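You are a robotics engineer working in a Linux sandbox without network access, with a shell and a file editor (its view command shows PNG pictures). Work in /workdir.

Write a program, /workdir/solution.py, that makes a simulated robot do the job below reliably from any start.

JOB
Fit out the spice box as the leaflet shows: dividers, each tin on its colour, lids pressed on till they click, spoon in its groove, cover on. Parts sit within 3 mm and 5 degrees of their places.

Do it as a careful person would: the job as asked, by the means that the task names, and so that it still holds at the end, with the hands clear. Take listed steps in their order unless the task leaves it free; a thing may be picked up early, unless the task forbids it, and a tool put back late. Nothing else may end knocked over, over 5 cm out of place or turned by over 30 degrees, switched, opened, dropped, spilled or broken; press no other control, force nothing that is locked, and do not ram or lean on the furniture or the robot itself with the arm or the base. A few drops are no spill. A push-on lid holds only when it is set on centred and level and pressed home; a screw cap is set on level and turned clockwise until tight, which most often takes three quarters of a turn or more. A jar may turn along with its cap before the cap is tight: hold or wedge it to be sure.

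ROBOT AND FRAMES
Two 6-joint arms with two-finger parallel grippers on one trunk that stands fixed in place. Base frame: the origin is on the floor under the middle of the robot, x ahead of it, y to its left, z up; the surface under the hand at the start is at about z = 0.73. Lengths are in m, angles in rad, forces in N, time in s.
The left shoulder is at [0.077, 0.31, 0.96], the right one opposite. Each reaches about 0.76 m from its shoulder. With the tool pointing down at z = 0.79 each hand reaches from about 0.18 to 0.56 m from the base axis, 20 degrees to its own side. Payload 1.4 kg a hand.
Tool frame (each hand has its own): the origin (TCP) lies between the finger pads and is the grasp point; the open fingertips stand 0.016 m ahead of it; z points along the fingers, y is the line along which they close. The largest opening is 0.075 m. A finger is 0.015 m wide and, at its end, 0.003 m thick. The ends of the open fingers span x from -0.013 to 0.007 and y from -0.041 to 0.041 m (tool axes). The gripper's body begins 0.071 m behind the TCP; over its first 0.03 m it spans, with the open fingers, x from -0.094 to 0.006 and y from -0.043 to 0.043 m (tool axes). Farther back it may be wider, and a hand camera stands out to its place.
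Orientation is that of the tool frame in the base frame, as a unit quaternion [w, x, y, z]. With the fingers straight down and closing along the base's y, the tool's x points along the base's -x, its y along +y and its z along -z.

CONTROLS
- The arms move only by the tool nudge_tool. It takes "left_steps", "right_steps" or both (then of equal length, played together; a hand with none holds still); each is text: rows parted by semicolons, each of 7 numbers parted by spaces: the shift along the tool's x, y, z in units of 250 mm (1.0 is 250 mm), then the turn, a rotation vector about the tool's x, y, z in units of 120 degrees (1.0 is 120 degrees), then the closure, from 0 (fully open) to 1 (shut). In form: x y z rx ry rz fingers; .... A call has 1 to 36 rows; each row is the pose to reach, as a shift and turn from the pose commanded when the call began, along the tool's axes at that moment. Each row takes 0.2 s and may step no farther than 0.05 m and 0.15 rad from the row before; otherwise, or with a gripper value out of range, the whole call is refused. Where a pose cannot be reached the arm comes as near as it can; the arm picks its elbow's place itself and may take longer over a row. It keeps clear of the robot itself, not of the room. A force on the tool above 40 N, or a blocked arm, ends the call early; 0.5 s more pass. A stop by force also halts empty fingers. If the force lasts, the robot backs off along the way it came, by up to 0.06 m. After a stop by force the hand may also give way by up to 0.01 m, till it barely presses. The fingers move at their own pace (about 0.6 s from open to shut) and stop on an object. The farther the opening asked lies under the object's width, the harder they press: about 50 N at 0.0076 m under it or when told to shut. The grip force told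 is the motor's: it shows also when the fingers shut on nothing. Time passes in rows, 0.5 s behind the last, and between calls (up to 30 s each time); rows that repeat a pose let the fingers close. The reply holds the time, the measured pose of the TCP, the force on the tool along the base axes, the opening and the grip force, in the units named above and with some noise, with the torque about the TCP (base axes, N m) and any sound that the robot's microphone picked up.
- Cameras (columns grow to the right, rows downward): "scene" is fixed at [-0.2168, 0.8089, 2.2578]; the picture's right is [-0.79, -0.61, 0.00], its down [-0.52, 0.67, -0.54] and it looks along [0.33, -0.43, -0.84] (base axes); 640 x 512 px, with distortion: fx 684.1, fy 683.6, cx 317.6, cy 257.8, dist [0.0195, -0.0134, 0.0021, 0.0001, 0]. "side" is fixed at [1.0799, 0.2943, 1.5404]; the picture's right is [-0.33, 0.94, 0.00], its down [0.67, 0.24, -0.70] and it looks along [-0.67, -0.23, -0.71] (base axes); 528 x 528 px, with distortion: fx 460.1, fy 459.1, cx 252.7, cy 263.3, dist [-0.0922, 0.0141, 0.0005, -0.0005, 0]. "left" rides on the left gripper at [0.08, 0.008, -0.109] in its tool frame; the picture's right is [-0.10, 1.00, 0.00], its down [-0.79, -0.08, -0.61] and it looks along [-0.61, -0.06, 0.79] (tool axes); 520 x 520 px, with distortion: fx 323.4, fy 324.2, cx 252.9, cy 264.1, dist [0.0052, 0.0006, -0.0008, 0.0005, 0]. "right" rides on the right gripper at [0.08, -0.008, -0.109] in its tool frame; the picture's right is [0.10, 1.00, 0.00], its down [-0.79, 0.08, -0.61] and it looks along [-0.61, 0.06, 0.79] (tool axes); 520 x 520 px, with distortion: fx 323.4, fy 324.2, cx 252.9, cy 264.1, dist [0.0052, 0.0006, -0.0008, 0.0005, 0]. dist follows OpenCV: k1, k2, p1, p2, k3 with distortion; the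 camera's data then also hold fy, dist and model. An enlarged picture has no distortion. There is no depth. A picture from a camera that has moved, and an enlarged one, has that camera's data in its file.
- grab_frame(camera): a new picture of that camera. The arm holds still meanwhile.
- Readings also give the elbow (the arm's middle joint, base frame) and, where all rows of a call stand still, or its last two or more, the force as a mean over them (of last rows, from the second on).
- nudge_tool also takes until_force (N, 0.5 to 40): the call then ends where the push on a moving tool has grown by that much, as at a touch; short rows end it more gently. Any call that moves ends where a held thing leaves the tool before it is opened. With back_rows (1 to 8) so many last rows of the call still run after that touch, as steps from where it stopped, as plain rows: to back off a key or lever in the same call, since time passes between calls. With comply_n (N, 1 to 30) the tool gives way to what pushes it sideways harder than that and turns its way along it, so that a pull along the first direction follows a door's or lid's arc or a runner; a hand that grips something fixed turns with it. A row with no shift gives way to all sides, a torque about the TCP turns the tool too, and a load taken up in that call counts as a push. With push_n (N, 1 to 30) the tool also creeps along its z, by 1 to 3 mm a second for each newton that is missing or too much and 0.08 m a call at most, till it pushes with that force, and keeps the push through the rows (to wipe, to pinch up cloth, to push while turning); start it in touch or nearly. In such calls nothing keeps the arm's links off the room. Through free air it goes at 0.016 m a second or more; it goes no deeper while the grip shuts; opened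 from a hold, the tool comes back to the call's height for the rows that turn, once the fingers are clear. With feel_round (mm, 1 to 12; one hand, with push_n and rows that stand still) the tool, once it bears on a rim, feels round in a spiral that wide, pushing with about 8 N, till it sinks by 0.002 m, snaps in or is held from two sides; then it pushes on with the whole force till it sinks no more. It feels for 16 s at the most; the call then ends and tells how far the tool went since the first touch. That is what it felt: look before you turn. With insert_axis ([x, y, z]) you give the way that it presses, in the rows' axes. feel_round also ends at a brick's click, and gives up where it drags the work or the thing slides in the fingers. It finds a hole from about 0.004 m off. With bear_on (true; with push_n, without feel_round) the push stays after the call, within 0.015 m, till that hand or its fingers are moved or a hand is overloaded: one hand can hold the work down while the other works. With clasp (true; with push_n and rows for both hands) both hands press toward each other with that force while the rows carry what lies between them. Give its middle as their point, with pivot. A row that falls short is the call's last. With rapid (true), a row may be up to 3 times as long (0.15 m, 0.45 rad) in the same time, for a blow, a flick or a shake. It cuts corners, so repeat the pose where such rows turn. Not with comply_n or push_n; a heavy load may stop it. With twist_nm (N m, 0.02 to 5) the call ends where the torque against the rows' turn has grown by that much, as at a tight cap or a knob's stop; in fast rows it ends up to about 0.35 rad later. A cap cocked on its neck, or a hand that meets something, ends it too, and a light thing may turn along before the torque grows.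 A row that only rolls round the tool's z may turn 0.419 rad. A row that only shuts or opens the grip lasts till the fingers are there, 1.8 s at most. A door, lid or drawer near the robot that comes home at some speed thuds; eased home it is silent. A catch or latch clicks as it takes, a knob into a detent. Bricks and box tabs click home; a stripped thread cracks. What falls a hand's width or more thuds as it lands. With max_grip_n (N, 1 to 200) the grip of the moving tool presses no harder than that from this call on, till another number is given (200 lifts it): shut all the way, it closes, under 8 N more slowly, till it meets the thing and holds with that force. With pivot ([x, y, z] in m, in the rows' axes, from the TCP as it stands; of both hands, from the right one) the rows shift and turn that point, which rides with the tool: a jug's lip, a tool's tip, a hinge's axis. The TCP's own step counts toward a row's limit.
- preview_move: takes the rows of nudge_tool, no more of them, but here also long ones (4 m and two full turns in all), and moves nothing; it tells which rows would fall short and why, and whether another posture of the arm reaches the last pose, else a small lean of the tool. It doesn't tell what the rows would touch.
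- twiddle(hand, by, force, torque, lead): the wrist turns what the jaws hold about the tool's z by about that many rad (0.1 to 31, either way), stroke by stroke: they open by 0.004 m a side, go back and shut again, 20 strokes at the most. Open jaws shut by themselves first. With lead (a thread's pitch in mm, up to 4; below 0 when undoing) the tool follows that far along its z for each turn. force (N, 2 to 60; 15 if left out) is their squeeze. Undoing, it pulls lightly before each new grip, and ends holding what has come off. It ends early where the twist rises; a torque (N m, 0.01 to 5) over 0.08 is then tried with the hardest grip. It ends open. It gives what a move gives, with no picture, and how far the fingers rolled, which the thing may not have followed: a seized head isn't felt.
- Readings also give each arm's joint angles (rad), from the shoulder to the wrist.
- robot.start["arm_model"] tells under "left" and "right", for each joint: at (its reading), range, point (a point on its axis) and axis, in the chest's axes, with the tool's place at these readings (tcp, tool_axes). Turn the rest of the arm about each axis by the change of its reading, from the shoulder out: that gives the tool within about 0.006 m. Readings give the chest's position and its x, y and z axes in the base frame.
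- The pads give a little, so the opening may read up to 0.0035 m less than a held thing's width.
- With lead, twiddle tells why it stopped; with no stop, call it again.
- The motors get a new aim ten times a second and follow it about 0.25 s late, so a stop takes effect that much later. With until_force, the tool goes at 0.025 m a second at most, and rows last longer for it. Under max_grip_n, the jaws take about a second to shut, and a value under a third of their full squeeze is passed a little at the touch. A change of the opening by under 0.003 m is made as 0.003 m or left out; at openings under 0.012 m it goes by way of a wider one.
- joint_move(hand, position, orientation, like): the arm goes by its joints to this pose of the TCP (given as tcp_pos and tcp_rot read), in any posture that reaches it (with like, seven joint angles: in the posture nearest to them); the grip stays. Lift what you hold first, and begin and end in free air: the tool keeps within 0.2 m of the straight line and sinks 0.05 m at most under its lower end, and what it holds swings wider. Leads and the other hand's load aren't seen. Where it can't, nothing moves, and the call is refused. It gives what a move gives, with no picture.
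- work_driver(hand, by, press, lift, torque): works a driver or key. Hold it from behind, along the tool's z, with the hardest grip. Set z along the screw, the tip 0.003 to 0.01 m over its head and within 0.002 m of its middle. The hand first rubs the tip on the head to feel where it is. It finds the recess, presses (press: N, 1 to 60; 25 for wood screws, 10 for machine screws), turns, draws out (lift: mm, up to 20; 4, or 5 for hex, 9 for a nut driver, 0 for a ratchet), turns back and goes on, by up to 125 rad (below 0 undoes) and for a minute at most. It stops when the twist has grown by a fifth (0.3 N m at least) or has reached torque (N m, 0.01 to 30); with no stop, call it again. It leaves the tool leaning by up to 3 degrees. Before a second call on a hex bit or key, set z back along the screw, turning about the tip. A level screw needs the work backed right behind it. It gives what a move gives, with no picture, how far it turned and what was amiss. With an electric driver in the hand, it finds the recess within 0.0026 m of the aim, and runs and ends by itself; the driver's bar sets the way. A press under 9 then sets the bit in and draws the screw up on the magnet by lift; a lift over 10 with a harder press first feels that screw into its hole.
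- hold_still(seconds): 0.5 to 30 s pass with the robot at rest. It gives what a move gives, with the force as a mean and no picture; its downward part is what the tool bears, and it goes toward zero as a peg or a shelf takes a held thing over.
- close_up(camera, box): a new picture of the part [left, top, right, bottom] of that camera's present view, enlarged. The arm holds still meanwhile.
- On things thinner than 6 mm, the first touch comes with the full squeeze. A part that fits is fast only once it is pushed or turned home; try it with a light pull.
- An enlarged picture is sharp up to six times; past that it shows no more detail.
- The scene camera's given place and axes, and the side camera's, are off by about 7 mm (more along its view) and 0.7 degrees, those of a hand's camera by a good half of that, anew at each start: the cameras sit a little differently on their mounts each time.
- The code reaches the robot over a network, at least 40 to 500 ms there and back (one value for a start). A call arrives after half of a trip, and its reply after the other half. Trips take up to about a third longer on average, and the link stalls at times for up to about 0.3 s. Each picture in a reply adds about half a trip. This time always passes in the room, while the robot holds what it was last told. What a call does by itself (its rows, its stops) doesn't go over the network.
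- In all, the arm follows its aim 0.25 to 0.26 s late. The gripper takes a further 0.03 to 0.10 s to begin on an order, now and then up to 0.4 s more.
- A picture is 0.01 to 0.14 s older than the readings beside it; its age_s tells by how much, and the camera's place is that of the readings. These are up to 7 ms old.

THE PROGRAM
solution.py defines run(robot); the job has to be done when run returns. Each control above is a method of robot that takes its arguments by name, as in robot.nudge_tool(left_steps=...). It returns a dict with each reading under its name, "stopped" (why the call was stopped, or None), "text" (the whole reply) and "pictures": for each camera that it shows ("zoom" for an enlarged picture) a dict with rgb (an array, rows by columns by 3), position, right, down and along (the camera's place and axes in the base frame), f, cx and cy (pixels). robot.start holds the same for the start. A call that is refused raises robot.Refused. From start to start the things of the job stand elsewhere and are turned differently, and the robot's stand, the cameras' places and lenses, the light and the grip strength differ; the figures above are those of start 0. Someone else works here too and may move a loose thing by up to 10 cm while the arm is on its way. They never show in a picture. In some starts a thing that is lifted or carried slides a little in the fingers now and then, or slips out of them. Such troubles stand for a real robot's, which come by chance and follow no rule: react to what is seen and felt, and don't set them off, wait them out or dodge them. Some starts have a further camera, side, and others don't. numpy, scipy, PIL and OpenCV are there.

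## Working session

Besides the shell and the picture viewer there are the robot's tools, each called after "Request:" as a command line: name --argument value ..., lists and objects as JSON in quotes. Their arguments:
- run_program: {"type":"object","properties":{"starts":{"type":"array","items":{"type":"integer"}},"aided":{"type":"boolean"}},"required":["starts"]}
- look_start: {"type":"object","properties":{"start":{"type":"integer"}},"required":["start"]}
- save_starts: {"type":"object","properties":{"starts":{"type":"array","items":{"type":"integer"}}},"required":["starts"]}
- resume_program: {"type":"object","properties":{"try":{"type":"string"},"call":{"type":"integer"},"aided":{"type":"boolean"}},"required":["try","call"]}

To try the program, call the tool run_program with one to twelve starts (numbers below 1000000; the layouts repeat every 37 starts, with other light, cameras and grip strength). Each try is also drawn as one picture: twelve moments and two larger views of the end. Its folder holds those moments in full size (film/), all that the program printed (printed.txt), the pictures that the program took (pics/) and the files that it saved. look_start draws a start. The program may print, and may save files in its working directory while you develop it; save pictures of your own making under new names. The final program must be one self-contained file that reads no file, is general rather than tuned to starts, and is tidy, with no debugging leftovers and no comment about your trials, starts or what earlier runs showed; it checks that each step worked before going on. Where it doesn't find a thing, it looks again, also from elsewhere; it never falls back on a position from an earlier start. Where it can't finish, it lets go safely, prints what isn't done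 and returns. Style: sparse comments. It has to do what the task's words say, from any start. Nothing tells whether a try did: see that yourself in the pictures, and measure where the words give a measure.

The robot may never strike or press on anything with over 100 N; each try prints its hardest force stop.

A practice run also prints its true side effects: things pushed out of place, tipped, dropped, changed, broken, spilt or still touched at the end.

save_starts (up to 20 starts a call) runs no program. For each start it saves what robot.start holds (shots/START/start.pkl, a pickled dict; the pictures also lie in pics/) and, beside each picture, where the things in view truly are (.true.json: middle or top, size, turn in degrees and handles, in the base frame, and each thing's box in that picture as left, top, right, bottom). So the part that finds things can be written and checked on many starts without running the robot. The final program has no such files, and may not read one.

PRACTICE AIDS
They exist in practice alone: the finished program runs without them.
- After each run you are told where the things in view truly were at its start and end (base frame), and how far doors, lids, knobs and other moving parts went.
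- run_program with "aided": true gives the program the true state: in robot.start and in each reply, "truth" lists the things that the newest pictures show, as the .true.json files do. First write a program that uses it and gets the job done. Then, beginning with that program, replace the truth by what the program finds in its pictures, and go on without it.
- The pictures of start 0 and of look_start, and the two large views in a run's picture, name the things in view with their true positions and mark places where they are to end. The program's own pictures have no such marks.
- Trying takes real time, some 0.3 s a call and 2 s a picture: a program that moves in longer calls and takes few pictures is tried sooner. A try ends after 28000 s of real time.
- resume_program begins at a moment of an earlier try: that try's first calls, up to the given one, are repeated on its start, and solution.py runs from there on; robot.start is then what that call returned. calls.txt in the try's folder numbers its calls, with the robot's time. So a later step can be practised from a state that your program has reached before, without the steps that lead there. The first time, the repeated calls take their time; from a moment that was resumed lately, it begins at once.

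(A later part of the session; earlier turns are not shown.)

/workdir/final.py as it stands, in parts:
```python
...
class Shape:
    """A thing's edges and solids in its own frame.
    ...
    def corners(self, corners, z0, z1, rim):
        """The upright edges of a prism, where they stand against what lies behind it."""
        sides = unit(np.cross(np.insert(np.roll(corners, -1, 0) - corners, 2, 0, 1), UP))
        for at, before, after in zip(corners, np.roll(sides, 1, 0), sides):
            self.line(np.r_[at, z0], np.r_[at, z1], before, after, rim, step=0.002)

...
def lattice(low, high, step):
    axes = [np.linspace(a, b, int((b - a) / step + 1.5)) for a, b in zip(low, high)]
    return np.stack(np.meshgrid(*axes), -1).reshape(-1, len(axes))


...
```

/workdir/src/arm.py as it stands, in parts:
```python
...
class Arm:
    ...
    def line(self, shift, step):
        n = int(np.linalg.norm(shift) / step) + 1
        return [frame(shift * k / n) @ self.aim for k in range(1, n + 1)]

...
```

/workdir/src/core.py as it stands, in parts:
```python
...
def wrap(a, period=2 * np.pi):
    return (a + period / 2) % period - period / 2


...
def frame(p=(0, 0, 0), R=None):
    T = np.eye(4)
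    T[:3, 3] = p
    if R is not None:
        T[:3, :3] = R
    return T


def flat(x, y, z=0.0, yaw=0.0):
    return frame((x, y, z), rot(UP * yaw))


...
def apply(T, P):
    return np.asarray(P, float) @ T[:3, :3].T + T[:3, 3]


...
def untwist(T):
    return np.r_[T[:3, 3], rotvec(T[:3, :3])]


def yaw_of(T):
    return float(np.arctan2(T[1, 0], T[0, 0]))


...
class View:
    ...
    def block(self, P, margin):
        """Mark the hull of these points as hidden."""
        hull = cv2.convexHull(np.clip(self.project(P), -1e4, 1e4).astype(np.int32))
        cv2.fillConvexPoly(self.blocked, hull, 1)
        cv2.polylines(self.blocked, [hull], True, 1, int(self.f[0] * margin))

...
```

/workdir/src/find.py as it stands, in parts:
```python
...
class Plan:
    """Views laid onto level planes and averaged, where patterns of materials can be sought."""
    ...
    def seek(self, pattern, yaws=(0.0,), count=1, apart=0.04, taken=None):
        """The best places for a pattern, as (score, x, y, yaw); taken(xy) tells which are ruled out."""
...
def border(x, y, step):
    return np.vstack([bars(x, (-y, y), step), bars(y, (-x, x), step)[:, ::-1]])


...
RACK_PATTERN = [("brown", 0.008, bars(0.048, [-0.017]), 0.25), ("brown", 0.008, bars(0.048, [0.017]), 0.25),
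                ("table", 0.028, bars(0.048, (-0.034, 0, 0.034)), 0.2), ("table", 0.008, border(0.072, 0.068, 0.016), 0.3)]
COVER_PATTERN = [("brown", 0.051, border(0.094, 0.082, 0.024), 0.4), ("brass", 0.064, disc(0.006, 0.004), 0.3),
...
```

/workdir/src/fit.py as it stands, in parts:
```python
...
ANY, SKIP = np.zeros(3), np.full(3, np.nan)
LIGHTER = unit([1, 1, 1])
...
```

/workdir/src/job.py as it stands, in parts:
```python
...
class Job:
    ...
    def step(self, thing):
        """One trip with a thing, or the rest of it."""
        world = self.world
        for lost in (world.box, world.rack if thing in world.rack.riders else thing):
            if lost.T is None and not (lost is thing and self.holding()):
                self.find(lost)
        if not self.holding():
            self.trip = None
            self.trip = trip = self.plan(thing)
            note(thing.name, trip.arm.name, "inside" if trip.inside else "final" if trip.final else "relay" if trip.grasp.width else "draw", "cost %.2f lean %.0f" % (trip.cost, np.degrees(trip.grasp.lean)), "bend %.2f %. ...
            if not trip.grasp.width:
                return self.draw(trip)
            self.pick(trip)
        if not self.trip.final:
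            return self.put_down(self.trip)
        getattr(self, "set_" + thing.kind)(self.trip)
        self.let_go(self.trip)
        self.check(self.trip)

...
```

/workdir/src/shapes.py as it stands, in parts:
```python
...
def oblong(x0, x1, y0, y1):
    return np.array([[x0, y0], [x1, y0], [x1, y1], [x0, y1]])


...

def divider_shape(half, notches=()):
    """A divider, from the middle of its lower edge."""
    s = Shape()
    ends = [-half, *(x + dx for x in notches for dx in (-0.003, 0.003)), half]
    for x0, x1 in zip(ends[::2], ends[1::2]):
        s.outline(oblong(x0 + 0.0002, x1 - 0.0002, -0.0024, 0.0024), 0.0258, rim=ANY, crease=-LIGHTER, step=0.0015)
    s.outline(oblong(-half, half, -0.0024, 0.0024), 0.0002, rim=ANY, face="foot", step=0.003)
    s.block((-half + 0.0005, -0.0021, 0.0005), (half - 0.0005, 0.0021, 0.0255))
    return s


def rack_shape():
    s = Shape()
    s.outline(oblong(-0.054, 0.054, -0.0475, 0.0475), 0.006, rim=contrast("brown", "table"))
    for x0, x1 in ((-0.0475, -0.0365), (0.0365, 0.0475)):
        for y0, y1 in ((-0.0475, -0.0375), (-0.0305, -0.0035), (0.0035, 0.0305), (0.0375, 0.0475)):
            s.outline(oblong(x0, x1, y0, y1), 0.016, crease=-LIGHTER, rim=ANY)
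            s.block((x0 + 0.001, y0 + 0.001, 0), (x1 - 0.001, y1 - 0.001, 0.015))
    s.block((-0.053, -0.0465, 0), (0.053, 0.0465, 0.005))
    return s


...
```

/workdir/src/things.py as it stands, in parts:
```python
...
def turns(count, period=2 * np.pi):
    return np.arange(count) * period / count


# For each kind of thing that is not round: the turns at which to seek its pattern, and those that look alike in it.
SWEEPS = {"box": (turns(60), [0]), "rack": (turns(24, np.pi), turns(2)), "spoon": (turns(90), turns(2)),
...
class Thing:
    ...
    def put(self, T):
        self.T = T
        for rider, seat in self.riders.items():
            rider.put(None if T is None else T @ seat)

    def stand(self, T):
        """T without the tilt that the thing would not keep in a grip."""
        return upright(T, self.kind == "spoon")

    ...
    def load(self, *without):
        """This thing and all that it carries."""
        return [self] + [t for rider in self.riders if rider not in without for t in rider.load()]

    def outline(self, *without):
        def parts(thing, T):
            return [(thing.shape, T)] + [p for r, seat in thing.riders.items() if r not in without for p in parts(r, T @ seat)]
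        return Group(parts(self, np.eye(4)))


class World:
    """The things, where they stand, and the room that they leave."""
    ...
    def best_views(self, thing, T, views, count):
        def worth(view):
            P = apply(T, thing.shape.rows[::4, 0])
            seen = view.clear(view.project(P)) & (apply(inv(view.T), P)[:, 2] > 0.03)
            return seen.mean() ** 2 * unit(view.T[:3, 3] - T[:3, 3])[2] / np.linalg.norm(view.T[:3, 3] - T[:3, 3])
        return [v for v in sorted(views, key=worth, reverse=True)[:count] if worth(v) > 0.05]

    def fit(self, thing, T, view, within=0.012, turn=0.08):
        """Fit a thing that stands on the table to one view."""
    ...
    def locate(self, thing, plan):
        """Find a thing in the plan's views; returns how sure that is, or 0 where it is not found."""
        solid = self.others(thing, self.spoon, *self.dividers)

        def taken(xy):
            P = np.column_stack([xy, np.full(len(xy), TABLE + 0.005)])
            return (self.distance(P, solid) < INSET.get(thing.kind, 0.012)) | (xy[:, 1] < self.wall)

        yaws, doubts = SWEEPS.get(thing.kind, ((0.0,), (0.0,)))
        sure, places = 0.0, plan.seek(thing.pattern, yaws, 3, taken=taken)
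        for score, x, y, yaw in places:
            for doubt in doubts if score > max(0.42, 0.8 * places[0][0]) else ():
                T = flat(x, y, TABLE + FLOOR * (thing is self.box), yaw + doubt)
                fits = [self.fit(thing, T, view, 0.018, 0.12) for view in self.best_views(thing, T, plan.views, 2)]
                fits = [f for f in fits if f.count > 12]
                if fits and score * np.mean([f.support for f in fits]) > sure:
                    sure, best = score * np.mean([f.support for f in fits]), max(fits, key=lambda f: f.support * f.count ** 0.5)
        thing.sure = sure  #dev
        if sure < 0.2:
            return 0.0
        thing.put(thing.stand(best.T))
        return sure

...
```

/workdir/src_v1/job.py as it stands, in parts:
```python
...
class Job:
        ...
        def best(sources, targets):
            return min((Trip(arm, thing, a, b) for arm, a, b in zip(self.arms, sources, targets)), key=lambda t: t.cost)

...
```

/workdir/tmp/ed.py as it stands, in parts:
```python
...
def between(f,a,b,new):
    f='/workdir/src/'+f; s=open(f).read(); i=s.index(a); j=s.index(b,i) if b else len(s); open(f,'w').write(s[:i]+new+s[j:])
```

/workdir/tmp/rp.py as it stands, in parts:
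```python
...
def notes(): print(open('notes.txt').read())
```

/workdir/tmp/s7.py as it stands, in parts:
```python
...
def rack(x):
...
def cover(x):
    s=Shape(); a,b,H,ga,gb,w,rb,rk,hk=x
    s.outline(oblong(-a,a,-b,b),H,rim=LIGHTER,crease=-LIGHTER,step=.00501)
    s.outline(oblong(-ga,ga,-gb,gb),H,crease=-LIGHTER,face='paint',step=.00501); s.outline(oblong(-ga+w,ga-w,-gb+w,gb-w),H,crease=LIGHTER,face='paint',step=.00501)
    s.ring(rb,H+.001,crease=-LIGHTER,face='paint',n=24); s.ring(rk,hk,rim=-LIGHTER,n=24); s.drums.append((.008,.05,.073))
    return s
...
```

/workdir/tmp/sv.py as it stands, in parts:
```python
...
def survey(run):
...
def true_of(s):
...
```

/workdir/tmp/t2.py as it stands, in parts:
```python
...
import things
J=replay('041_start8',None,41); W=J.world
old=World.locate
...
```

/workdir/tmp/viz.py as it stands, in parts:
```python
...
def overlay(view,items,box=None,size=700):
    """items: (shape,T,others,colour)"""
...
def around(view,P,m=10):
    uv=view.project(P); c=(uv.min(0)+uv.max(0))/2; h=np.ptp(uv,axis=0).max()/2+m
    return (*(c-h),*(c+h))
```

View /workdir/tmp/o.png

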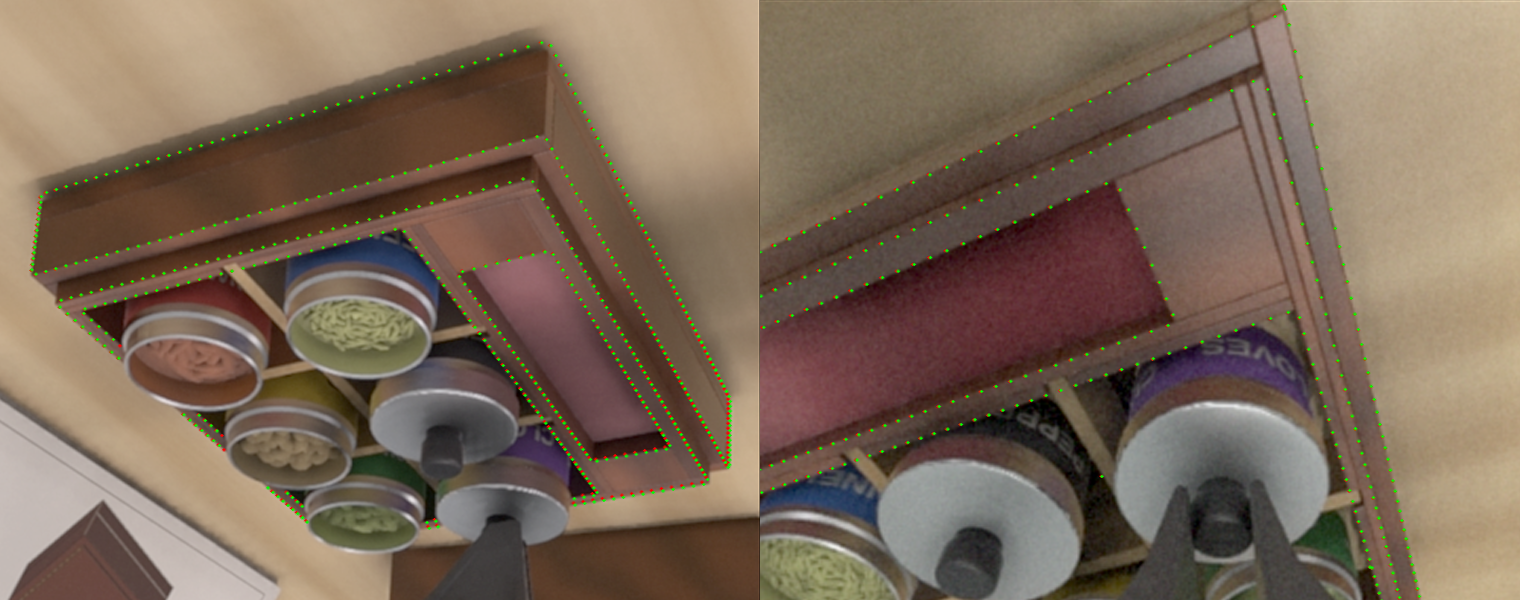

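```bash
cd /workdir && ./py -c "
import pickle,glob
for f in sorted(glob.glob('runs/*/log.pkl')):
    L=pickle.load(open(f,'rb')); n=sum('truth' in l[2] for l in L)
    if n: print(f,len(L),n,end=' | ')
"; grep -E "obs|rests|cost" runs/041_start17/notes.txt | tail -12 | cut -c1-250;  grep -E "obs|rests|cost|TROU" runs/041_start19/notes.txt | grep -A8 "^cover" | head -12| cut -c1-250
```

```text
runs/011_start11/log.pkl 57 57 | runs/011_start31/log.pkl 57 57 | runs/012_start0/log.pkl 49 49 | runs/012_start1/log.pkl 49 49 | runs/012_start12/log.pkl 49 49 | runs/012_start13/log.pkl 49 49 | runs/012_start18/log.pkl 49 49 | runs/012_start20/log.pkl 49 49 | runs/012_start21/log.pkl 49 49 | runs/012_start23/log.pkl 49 49 | runs/012_start3/log.pkl 49 49 | runs/012_start8/log.pkl 49 49 | runs/013_start0/log.pkl 41 41 | runs/013_start3/log.pkl 41 41 | runs/021_start0/log.pkl 40 40 | runs/022_start0/log.pkl 82 82 | runs/023_start0/log.pkl 145 145 | runs/024_start3/log.pkl 108 108 | runs/031_start0/log.pkl 59 59 | runs/032_start0/log.pkl 975 975 | runs/032_start12/log.pkl 662 662 | runs/032_start3/log.pkl 866 866 | runs/032_start8/log.pkl 199 199 |   obs -3.4 1.5 1.0 -0.1 0.7 -0.1 | 0.82/67 -2.3 0.2 0.6 -0.1 6.9 0.2 | 0.59/838 -0.3 -0.2 -0.1 0.0 0.0 -0.0 0.63/494 0.2 0.4 -0.1 0.0 0.0 0.0 | F 4.4 c 792
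  obs 0.3 1.7 1.0 0.0 0.4 0.0 | 0.85/69 -2.2 0.2 0.5 -0.1 6.8 0.2 | 0.58/831 0.0 0.1 -0.1 0.0 0.0 0.0 0.62/480 -0.1 -1.2 -0.4 0.0 -0.1 0.0 | F 2.8 c 796
  rests 0.2 1.7 0.8 -0.5 0.7 0.2 | 0.96/134 | 0.60/871 -0.0 0.1 0.0 0.0 0.0 -0.0 0.60/659 0.2 0.3 2.4 -0.1 0.0 -0.1 c 800
cover left final cost 0.80 lean 15 bend 0.97 0.92 t 1455.0 call 801
  obs 1.4 -5.7 58.1 0.4 -0.4 0.7 | 0.85/619 -0.6 0.6 0.2 0.1 -0.0 0.4 | 0.50/416 -0.6 -0.9 0.0 -1.1 0.0 0.1 c 0.86/347 -0.3 -4.9 -1.0 0.9 -0.3 0.3 c 0.85/272 0.4 -0.2 0.1 -0.2 -0.1 0.1 | F -1.3 c 810
  obs 3.9 -2.4 27.6 0.1 -0.7 -0.2 | 0.84/715 -0.6 0.6 0.2 0.0 -0.0 0.4 | 0.58/234 0.6 -0.2 0.0 -0.1 -0.0 0.0 c 0.83/444 0.3 -2.6 -1.1 0.2 -0.1 0.2 c 0.85/271 0.0 -0.0 0.0 -0.0 -0.0 0.0 | F -1.1 c 813
  obs 4.5 0.3 12.1 -0.3 -0.7 -0.5 | 0.81/691 -0.6 0.6 0.2 0.0 -0.0 0.4 | 0.62/109 -2.4 0.2 -0.0 0.0 -0.1 0.4 c 0.79/420 0.0 -0.0 -0.2 -0.1 -0.0 0.0 c 0.85/271 -0.0 0.0 -0.0 0.0 0.0 -0.0 | F -1.8 c 816
  obs 1.2 1.9 3.5 -1.0 -0.5 0.6 | 0.81/688 -0.9 0.1 0.3 -0.4 0.2 0.4 | 0.58/104 -0.3 -0.6 0.0 0.0 -0.0 -1.4 c 0.78/412 0.1 1.9 0.2 -0.5 0.3 -0.4 c 0.85/274 -0.3 -0.5 0.0 -0.4 0.3 -0.0 | F 3.8 c 819
  obs 0.4 2.8 3.5 -1.3 -0.7 -1.1 | 0.81/690 -1.3 -0.6 0.2 -1.0 0.6 0.4 | 0.66/97 0.3 -2.1 0.1 0.0 -0.1 1.4 c 0.78/413 -0.4 -0.0 1.0 -0.6 0.4 0.1 c 0.86/277 -0.4 -0.7 -0.1 -0.6 0.4 0.1 | F 3.3 c 822
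  obs 2.5 4.2 3.5 -1.4 -0.8 -0.3 | 0.50/427 -0.7 -1.4 1.7 -1.6 -0.0 0.3 | 0.71/97 -0.1 0.1 0.0 0.0 -0.1 0.1 c 0.79/419 -0.6 -0.6 -0.2 -1.2 0.5 -0.2 c 0.52/170 -0.9 -2.9 0.4 -0.7 -0.1 -1.0 | F 7.1 c 825
  obs 1.3 3.8 -1.0 1.7 -0.8 0.5 | 0.43/369 -1.4 -1.3 -1.3 -1.2 0.4 0.3 | 0.81/98 2.2 2.4 0.0 0.0 -0.0 -0.5 c 0.47/249 0.0 -0.6 -1.3 -0.0 0.3 0.1 c 0.54/178 -1.0 -1.4 -1.1 -1.2 0.4 0.0 | F 10.5 c 828
  rests -0.7 2.5 -1.7 1.6 -0.3 -0.4 | 0.51/448 | 0.78/91 0.0 0.0 -0.0 0.0 -0.0 0.1 c 0.40/226 -2.3 -0.5 -0.8 -0.1 0.5 -0.7 c 0.53/190 -0.8 2.8 -0.2 -0.1 1.4 -0.0 c 832
cover left final cost 0.02 lean 0 bend 1.38 1.40 t 1363.2 call 781
  obs 0.1 0.1 62.4 -0.1 0.4 -0.8 | 0.89/561 1.2 -0.5 2.6 -0.4 -1.1 -0.2 | 0.46/253 -3.8 -0.2 -0.5 0.4 0.3 -0.0 c 0.87/240 0.3 0.5 2.9 0.1 0.4 -0.1 c 0.90/319 1.3 -0.2 1.2 -0.2 -0.1 -0.0 | F -1.6 c 795
  obs 1.3 4.1 29.5 -0.4 -0.2 -0.4 | 0.92/703 1.2 -0.5 2.6 -0.4 -1.1 -0.2 | 0.49/130 -0.4 5.1 -0.0 -0.0 0.0 0.4 c 0.91/370 0.8 -0.0 -0.5 -0.0 -0.1 0.1 c 0.92/329 0.0 0.0 -0.0 0.0 0.0 -0.0 | F -1.4 c 798
  obs -0.0 1.9 11.9 -0.3 -0.1 0.0 | 0.88/715 1.2 -0.5 2.6 -0.4 -1.1 -0.2 | 0.52/86 0.4 5.7 0.0 -0.0 0.0 0.1 c 0.85/389 -0.3 0.1 -0.2 0.0 -0.1 -0.1 c 0.91/323 -0.0 0.0 0.0 0.0 -0.1 0.0 | F -0.8 c 801
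  obs -4.7 4.1 6.6 1.0 -0.3 0.4 | 0.63/534 0.8 2.1 2.6 2.0 -0.8 -0.2 | 0.60/108 -0.2 -0.8 0.0 -0.1 -0.0 0.2 c 0.38/186 -4.7 5.8 2.1 0.4 -0.2 0.5 c 0.93/329 -0.3 2.6 -0.0 2.3 0.4 -0.0 | F 2.5 c 804
  obs -8.7 -1.0 7.8 2.5 0.6 2.0 | 0.71/607 1.9 1.7 2.7 1.6 -1.6 -0.3 | 0.36/35 -3.8 -5.3 -0.0 -0.0 0.0 -1.9 c 0.55/276 -0.4 0.9 2.2 0.9 -0.1 -0.6 c 0.93/332 1.1 -0.5 0.1 -0.4 -0.9 -0.1 | F 9.6 c 807
  obs -7.1 4.4 7.0 1.1 2.2 -1.3 | 0.51/393 3.0 4.3 3.8 4.0 -2.8 -0.3 | 0.45/55 3.7 5.9 -0.0 0.0 0.0 1.5 c 0.32/142 -1.1 -0.2 -0.8 -0.2 0.3 -1.7 c 0.96/323 1.5 2.0 0.1 1.8 -1.4 -0.0 | F 16.4 c 810
TROUBLE the box is not where it was c 813
TROUBLE the left arm does not get to its place c 821
```

```bash
cd /workdir && cat > tmp/t1.py <<'E'
from tmp.sv import *
from tmp.viz import *
for run in RUNS:
    J,views=survey(run)
    if J is None: continue
    t=true_of(int(run.split('start')[1])); W=J.world
    off=W.box.T[:3,3]-t['box'][:3,3]; T=frame(off)@t['rack']
    plan=Plan(views,np.repeat(T[:2,3],2)+[-.08,.08,-.08,.08]); pl=plan.seek(RACK_PATTERN,turns(24,np.pi),2)
    X=inv(T)@flat(*pl[0][1:3],TABLE,pl[0][3]); vs=W.best_views(W.rack,T,views,2)
    print(run,'%.2f %.2f'%(pl[0][0],pl[1][0]),X[:2,3]*1e3,'%.0f'%np.degrees(wrap(yaw_of(X),np.pi)),['%.2f/%d'%(f.support,f.count) for f in [W.fit(W.rack,T,v,.004) for v in vs]],['%.2f/%d'%(f.support,f.count) for f in [W.fit(W.rack,T@flat(0,0,0,np.pi),v,.004) for v in vs]],['%.2f/%d'%(f.support,f.count) for f in [W.fit(W.rack,T@flat(-.014,0),v,.004) for v in vs]])
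    if run=='041_start8': cv2.imwrite('/workdir/tmp/o.png',np.hstack([overlay(v,[(W.rack.outline(),T,[],(0,255,0))],around(v,apply(T,lattice((-.1,-.06,0),(.1,.06,.03),.1))),600) [:595] for v in vs]))
E
./py tmp/t1.py
```

```text
036_start11 0.67 0.56 [-4.6  3.2] 2 ['0.89/711', '0.93/747'] ['0.78/611', '0.80/642'] ['0.75/603', '0.73/581']
036_start12 0.61 0.53 [-0. -0.] 1 ['0.86/724', '0.86/741'] ['0.74/606', '0.75/644'] ['0.74/602', '0.72/621']
036_start20 0.61 0.53 [-4.2  3.8] -5 ['0.89/736', '0.87/517'] ['0.79/649', '0.84/423'] ['0.77/634', '0.72/433']
036_start21 0.58 0.52 [-3.8  1.3] -4 ['0.84/657', '0.74/485'] ['0.73/567', '0.73/471'] ['0.67/523', '0.61/374']
038_start2 0.62 0.53 [1.6 3.7] -1 ['0.89/733', '0.88/747'] ['0.75/621', '0.76/652'] ['0.73/603', '0.73/629']
038_start4 0.69 0.58 [-4.4  3.6] -2 ['0.87/712', '0.87/582'] ['0.73/599', '0.72/483'] ['0.72/587', '0.72/479']
038_start7 0.64 0.55 [-4.  -0.2] -5 ['0.87/736', '0.88/722'] ['0.75/623', '0.76/611'] ['0.73/617', '0.71/582']
039_start11 0.67 0.57 [-4.6  3.2] 2 ['0.89/712', '0.92/743'] ['0.78/613', '0.78/631'] ['0.75/599', '0.74/596']
039_start23 0.62 0.56 [-0.  0.] -2 ['0.87/710', '0.89/693'] ['0.73/596', '0.79/628'] ['0.72/587', '0.75/604']
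040_start11 0.67 0.58 [-8.6  2.6] 2 ['0.89/714', '0.93/745'] ['0.78/611', '0.78/631'] ['0.76/606', '0.73/588']
040_start13 0.70 0.59 [-3.9  0.8] -3 ['0.86/679', '0.91/656'] ['0.72/581', '0.82/601'] ['0.70/570', '0.80/518']
040_start17 0.71 0.62 [-0.  0.] 2 ['0.90/699', '0.88/742'] ['0.77/615', '0.76/625'] ['0.78/614', '0.76/633']
041_start16 0.57 0.51 [-4.3 -3.6] 2 ['0.84/685', '0.87/564'] ['0.72/588', '0.80/503'] ['0.69/558', '0.68/418']
041_start17 0.70 0.62 [-0.  0.] 2 ['0.90/698', '0.89/743'] ['0.78/617', '0.77/622'] ['0.77/613', '0.76/631']
041_start18 0.67 0.57 [-4.   0.6] -0 ['0.88/718', '0.88/692'] ['0.75/614', '0.77/604'] ['0.74/604', '0.76/579']
041_start19 0.58 0.49 [-3.9 -0.8] 3 ['0.85/654', '0.86/582'] ['0.73/567', '0.78/506'] ['0.78/604', '0.74/479']
041_start20 0.62 0.54 [-4.  -0.2] -5 ['0.91/748', '0.85/507'] ['0.79/655', '0.81/406'] ['0.76/625', '0.72/429']
041_start21 0.54 0.49 [8.9 1.2] -4 ['0.83/651', '0.78/508'] ['0.72/564', '0.74/463'] ['0.72/559', '0.64/371']
041_start23 0.64 0.57 [-4.   0.1] -2 ['0.86/711', '0.89/693'] ['0.73/594', '0.78/626'] ['0.71/579', '0.75/604']
041_start8 0.56 0.51 [ -4. -28.] 0 ['0.86/697', '0.93/687'] ['0.73/592', '0.83/620'] ['0.74/595', '0.77/602']
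```

View /workdir/tmp/o.png

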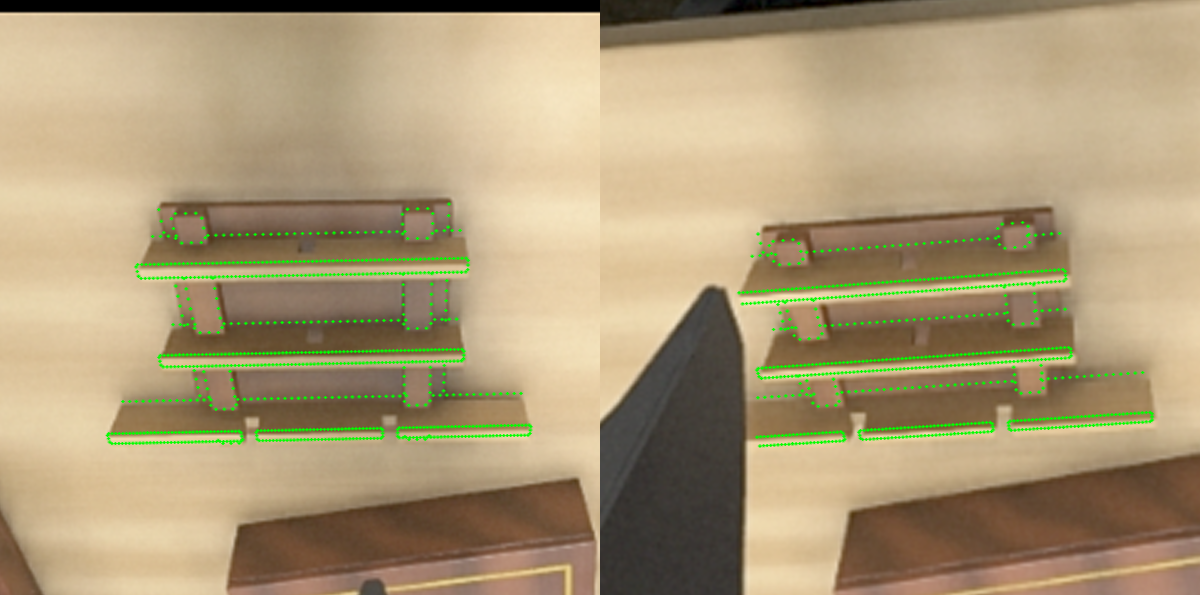

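```bash
cd /workdir && cp -r src src_v2 && cat > tmp/e1.py <<'E'
from tmp.ed import *
between('shapes.py','def divider_shape','def rack_shape','''def divider_shape(half, notches=()):
    """A divider, from the middle of its lower edge; without notches on top it has one below."""
    s, foot = Shape(), oblong(-half, half, -0.0024, 0.0024)
    ends = [-half, *(x + dx for x in notches for dx in (-0.003, 0.003)), half]
    for x0, x1 in zip(ends[::2], ends[1::2]):
        s.outline(oblong(x0 + 0.0002, x1 - 0.0002, -0.0024, 0.0024), 0.0258, rim=ANY, crease=-LIGHTER, step=0.0015)
    s.outline(foot, 0.0002, rim=ANY, face="foot", step=0.003)
    s.corners(foot, 0.001, 0.025, ANY)
    low = 0.014 if notches else 0.001
    for x, side in itertools.product(ends[1:-1] or (-0.003, 0.003), (1, -1)):
        s.line((x, side * 0.0024, low), (x, side * 0.0024, low + 0.011), (0, side, 0), (0, side, 0), crease=ANY, step=0.0015)
    s.block((-half + 0.0005, -0.0021, 0.0005), (half - 0.0005, 0.0021, 0.0255))
    return s


''')
sub('find.py','border(0.072, 0.068, 0.016)','border(0.068, 0.058, 0.016)')
between('things.py','# For each kind of thing that','INSET','''# For each kind of thing that is not round: the turns at which to seek its pattern, and the poses that look alike in it.
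SWEEPS = {"box": (turns(60), [np.eye(4)]),
          "rack": (turns(24, np.pi), [flat(0, y, 0, yaw) for y in (0, 0.034, -0.034) for yaw in turns(2)]),
          "spoon": (turns(90), [flat(0, 0, 0, yaw) for yaw in turns(2)]),
          "cover": (turns(24, np.pi), [flat(0, 0, 0, yaw) for yaw in turns(2, np.pi)])}
''')
sub('things.py','((0.0,), (0.0,)))','([0.0], [np.eye(4)]))')
sub('things.py','(thing is self.box), yaw + doubt)','(thing is self.box), yaw) @ doubt')
sub('things.py','''        thing.put(thing.stand(best.T))
        return sure''','''        again = self.fit(thing, thing.stand(best.T), best.traces[0].view, 0.018, 0.04)
        thing.put(thing.stand(max(best, again, key=lambda f: f.support).T))
        return sure''')
E
./py tmp/e1.py && sed -i '/if run==/d' tmp/t1.py && ./py tmp/t1.py
```

```text
036_start11 0.66 0.57 [-4.6  3.2] 2 ['0.89/711', '0.93/747'] ['0.78/611', '0.80/642'] ['0.75/603', '0.73/581']
036_start12 0.61 0.51 [-0. -0.] 1 ['0.86/724', '0.86/741'] ['0.74/606', '0.75/644'] ['0.74/602', '0.72/621']
036_start20 0.60 0.54 [4.  0.2] -5 ['0.89/736', '0.87/517'] ['0.79/649', '0.84/423'] ['0.77/634', '0.72/433']
036_start21 0.57 0.53 [8.9 1.2] -4 ['0.84/657', '0.74/485'] ['0.73/567', '0.73/471'] ['0.67/523', '0.61/374']
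038_start2 0.61 0.53 [5.2 2.1] -1 ['0.89/733', '0.88/747'] ['0.75/621', '0.76/652'] ['0.73/603', '0.73/629']
038_start4 0.68 0.58 [-4.4  3.6] -2 ['0.87/712', '0.87/582'] ['0.73/599', '0.72/483'] ['0.72/587', '0.72/479']
038_start7 0.63 0.55 [-4.  -0.2] -5 ['0.87/736', '0.88/722'] ['0.75/623', '0.76/611'] ['0.73/617', '0.71/582']
039_start11 0.66 0.57 [-4.6  3.2] 2 ['0.89/712', '0.92/743'] ['0.78/613', '0.78/631'] ['0.75/599', '0.74/596']
039_start23 0.64 0.59 [ -1.1 -32. ] -2 ['0.87/710', '0.89/693'] ['0.73/596', '0.79/628'] ['0.72/587', '0.75/604']
040_start11 0.66 0.58 [-4.6  3.2] 2 ['0.89/714', '0.93/745'] ['0.78/611', '0.78/631'] ['0.76/606', '0.73/588']
040_start13 0.70 0.61 [-3.9  0.8] -3 ['0.86/679', '0.91/656'] ['0.72/581', '0.82/601'] ['0.70/570', '0.80/518']
040_start17 0.72 0.62 [-0.  0.] 2 ['0.90/699', '0.88/742'] ['0.77/615', '0.76/625'] ['0.78/614', '0.76/633']
041_start16 0.56 0.51 [-4.3 -3.6] 2 ['0.84/685', '0.87/564'] ['0.72/588', '0.80/503'] ['0.69/558', '0.68/418']
041_start17 0.72 0.62 [-0.  0.] 2 ['0.90/698', '0.89/743'] ['0.78/617', '0.77/622'] ['0.77/613', '0.76/631']
041_start18 0.66 0.58 [ 4.  -0.6] -0 ['0.88/718', '0.88/692'] ['0.75/614', '0.77/604'] ['0.74/604', '0.76/579']
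041_start19 0.56 0.50 [-3.9 -0.8] 3 ['0.85/654', '0.86/582'] ['0.73/567', '0.78/506'] ['0.78/604', '0.74/479']
041_start20 0.61 0.55 [4.  0.2] -5 ['0.91/748', '0.85/507'] ['0.79/655', '0.81/406'] ['0.76/625', '0.72/429']
041_start21 0.53 0.49 [-0.  0.] 3 ['0.83/651', '0.78/508'] ['0.72/564', '0.74/463'] ['0.72/559', '0.64/371']
041_start23 0.64 0.60 [ -1.1 -32. ] -2 ['0.86/711', '0.89/693'] ['0.73/594', '0.78/626'] ['0.71/579', '0.75/604']
041_start8 0.55 0.51 [ -4. -28.] 0 ['0.86/697', '0.93/687'] ['0.73/592', '0.83/620'] ['0.74/595', '0.77/602']
```

```bash
cd /workdir && sed -i 's/border(0.068, 0.058, 0.016)/border(0.072, 0.068, 0.016)/' src/find.py && cat > tmp/t1.py <<'E'
from tmp.sv import *
for run in RUNS:
    J,views=survey(run)
    if J is None: continue
    t=true_of(int(run.split('start')[1])); W0=J.world; W=World(); W.box.put(W0.box.T); W.cover.put(W0.cover.T)
    off=W.box.T[:3,3]-t['box'][:3,3]; T=frame(off)@t['rack']; t0=time.time()
    plan=Plan(views,np.repeat(T[:2,3],2)+[-.1,.1,-.1,.1]); W.locate(W.rack,plan); X=inv(T)@W.rack.T; vs=W.best_views(W.rack,T,views,2)
    print(run,'%.1fs'%(time.time()-t0),mm(untwist(X)),*[['%.2f'%W.fit(W.rack,T@D,v,.004).support for v in vs] for D in (np.eye(4),flat(0,0,0,np.pi),flat(-.014,0))])
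E
./py tmp/t1.py
```

```text
036_start11 4.7s -0.5 -0.5 0.1 0.0 0.0 0.6 ['0.86', '0.91'] ['0.75', '0.75'] ['0.70', '0.68']
036_start12 4.7s -0.3 0.5 -0.4 0.0 0.0 0.3 ['0.87', '0.87'] ['0.73', '0.71'] ['0.71', '0.68']
036_start20 4.9s -0.0 -0.4 -0.4 0.0 0.0 0.3 ['0.89', '0.87'] ['0.74', '0.82'] ['0.71', '0.66']
036_start21 4.9s -0.5 -1.6 0.4 0.0 0.0 0.8 ['0.84', '0.73'] ['0.73', '0.70'] ['0.67', '0.59']
038_start2 4.7s -1.1 1.5 0.0 0.0 0.0 0.5 ['0.89', '0.88'] ['0.72', '0.71'] ['0.64', '0.67']
038_start4 3.2s -2.2 1.6 0.1 0.0 0.0 -0.4 ['0.87', '0.87'] ['0.70', '0.68'] ['0.66', '0.66']
038_start7 4.7s 0.2 -1.7 1.3 0.0 0.0 0.7 ['0.86', '0.86'] ['0.73', '0.74'] ['0.69', '0.68']
039_start11 4.8s -0.2 -1.1 0.7 0.0 0.0 0.6 ['0.88', '0.91'] ['0.74', '0.73'] ['0.71', '0.69']
039_start23 5.2s -0.3 -1.0 0.9 0.0 0.0 0.7 ['0.87', '0.89'] ['0.67', '0.74'] ['0.66', '0.68']
040_start11 5.0s 0.1 -0.8 0.4 0.0 0.0 0.6 ['0.88', '0.92'] ['0.76', '0.74'] ['0.70', '0.70']
040_start13 4.9s -0.2 -0.8 1.1 0.0 0.0 0.6 ['0.86', '0.86'] ['0.68', '0.76'] ['0.63', '0.72']
040_start17 4.8s -0.1 -1.3 -0.0 0.0 0.0 0.3 ['0.89', '0.87'] ['0.72', '0.72'] ['0.72', '0.68']
041_start16 3.4s -0.0 -2.6 0.2 0.0 0.0 0.4 ['0.83', '0.88'] ['0.71', '0.76'] ['0.67', '0.68']
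041_start17 5.2s -0.4 -1.7 -0.1 0.0 0.0 0.4 ['0.89', '0.88'] ['0.72', '0.74'] ['0.71', '0.69']
041_start18 4.7s 0.3 -1.8 0.4 0.0 0.0 0.4 ['0.88', '0.87'] ['0.72', '0.72'] ['0.67', '0.70']
041_start19 4.5s -1.3 -0.3 1.2 0.0 0.0 -0.0 ['0.85', '0.85'] ['0.73', '0.76'] ['0.78', '0.72']
041_start20 4.6s 0.7 -0.2 -0.5 0.0 0.0 0.3 ['0.91', '0.86'] ['0.76', '0.79'] ['0.68', '0.67']
041_start21 4.2s -0.8 -2.2 0.2 0.0 0.0 0.7 ['0.83', '0.76'] ['0.72', '0.70'] ['0.68', '0.61']
041_start23 4.6s 1.2 0.0 0.2 0.0 0.0 0.7 ['0.87', '0.89'] ['0.68', '0.74'] ['0.65', '0.69']
041_start8 4.5s -1.6 2.1 0.5 0.0 0.0 -0.5 ['0.87', '0.91'] ['0.69', '0.76'] ['0.66', '0.70']
```

```bash
cd /workdir && ./py -c "
import glob,numpy as np
D={}
for f in glob.glob('runs/04[01]*/notes.txt')+glob.glob('runs/038*/notes.txt'):
    for l in open(f):
        w=l.split()
        if ' cost ' in l: k=('lid' if w[0]=='lid' else 'tin' if w[1]=='tin' else w[1] if w[1]=='divider' else w[0])+'I'*('inside' in l); n=0
        if l.startswith(' rack'): D.setdefault('rack',[]).append(float(w[1].split('/')[0]))
        if l.startswith(' seen'): n+=1; D.setdefault(k+' seen%d'%n,[]).append(float(w[1].split('/')[0]))
        if l.startswith('  obs'): D.setdefault(k.rstrip('I')+' obs',[]).append(float(l.split('|')[1].split('/')[0]))
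        if l.startswith('  rests'): D.setdefault(k.rstrip('I')+' rests',[]).append(float(l.split('|')[1].split('/')[0]))
for k in sorted(D): print(k,len(D[k]),np.sort(D[k])[:4],np.round(np.percentile(D[k],[10,50,90]),2))
"
```

```text
box seen1 2 [0.68 0.77] [0.69 0.73 0.76]
box seen2 2 [0.64 0.68] [0.64 0.66 0.68]
cover obs 27 [0.43 0.5  0.51 0.63] [0.58 0.88 0.91]
cover rests 4 [0.51 0.9  0.93 0.94] [0.63 0.92 0.94]
cover seen1 5 [0.77 0.85 0.92 0.92] [0.8  0.92 0.93]
cover seen2 5 [0.8  0.86 0.88 0.94] [0.82 0.88 0.94]
divider obs 210 [0.55 0.6  0.61 0.65] [0.73 0.86 0.94]
divider rests 28 [0.86 0.87 0.87 0.88] [0.88 0.94 0.99]
divider seen1 29 [0.62 0.67 0.7  0.72] [0.72 0.86 0.92]
divider seen2 29 [0.58 0.59 0.62 0.62] [0.62 0.77 0.82]
lid obs 614 [0.38 0.42 0.43 0.45] [0.53 0.62 0.71]
lid rests 89 [0.42 0.44 0.48 0.49] [0.55 0.63 0.73]
lid seen1 71 [0.07 0.11 0.23 0.77] [0.9  0.93 0.98]
lid seen10 1 [0.76] [0.76 0.76 0.76]
lid seen2 67 [0.71 0.73 0.74 0.74] [0.76 0.87 0.93]
lid seen3 1 [0.86] [0.86 0.86 0.86]
lid seen4 1 [0.85] [0.85 0.85 0.85]
lid seen5 1 [0.85] [0.85 0.85 0.85]
lid seen6 1 [0.84] [0.84 0.84 0.84]
lid seen7 1 [0.83] [0.83 0.83 0.83]
lid seen8 1 [0.77] [0.77 0.77 0.77]
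lid seen9 1 [0.89] [0.89 0.89 0.89]
lidI seen1 40 [0.69 0.7  0.71 0.72] [0.72 0.82 0.91]
lidI seen2 40 [0.66 0.7  0.7  0.7 ] [0.72 0.78 0.86]
rack 29 [0.6  0.64 0.7  0.7 ] [0.7  0.77 0.83]
spoon obs 86 [0.46 0.49 0.52 0.53] [0.57 0.74 0.82]
spoon rests 6 [0.69 0.71 0.88 0.9 ] [0.7  0.89 0.94]
spoon seen1 11 [0.15 0.64 0.65 0.81] [0.64 0.87 0.96]
spoon seen2 10 [0.57 0.72 0.77 0.78] [0.7  0.79 0.85]
spoonI seen1 1 [0.83] [0.83 0.83 0.83]
spoonI seen2 1 [0.88] [0.88 0.88 0.88]
tin obs 395 [0.42 0.44 0.45 0.46] [0.51 0.61 0.71]
tin rests 85 [0.52 0.52 0.54 0.57] [0.59 0.66 0.75]
tin seen1 96 [0.05 0.05 0.06 0.07] [0.17 0.71 0.79]
tin seen2 75 [0.34 0.39 0.43 0.46] [0.64 0.73 0.8 ]
tinI seen1 31 [0.5  0.54 0.56 0.61] [0.61 0.72 0.79]
tinI seen2 31 [0.45 0.46 0.51 0.53] [0.53 0.64 0.78]
```

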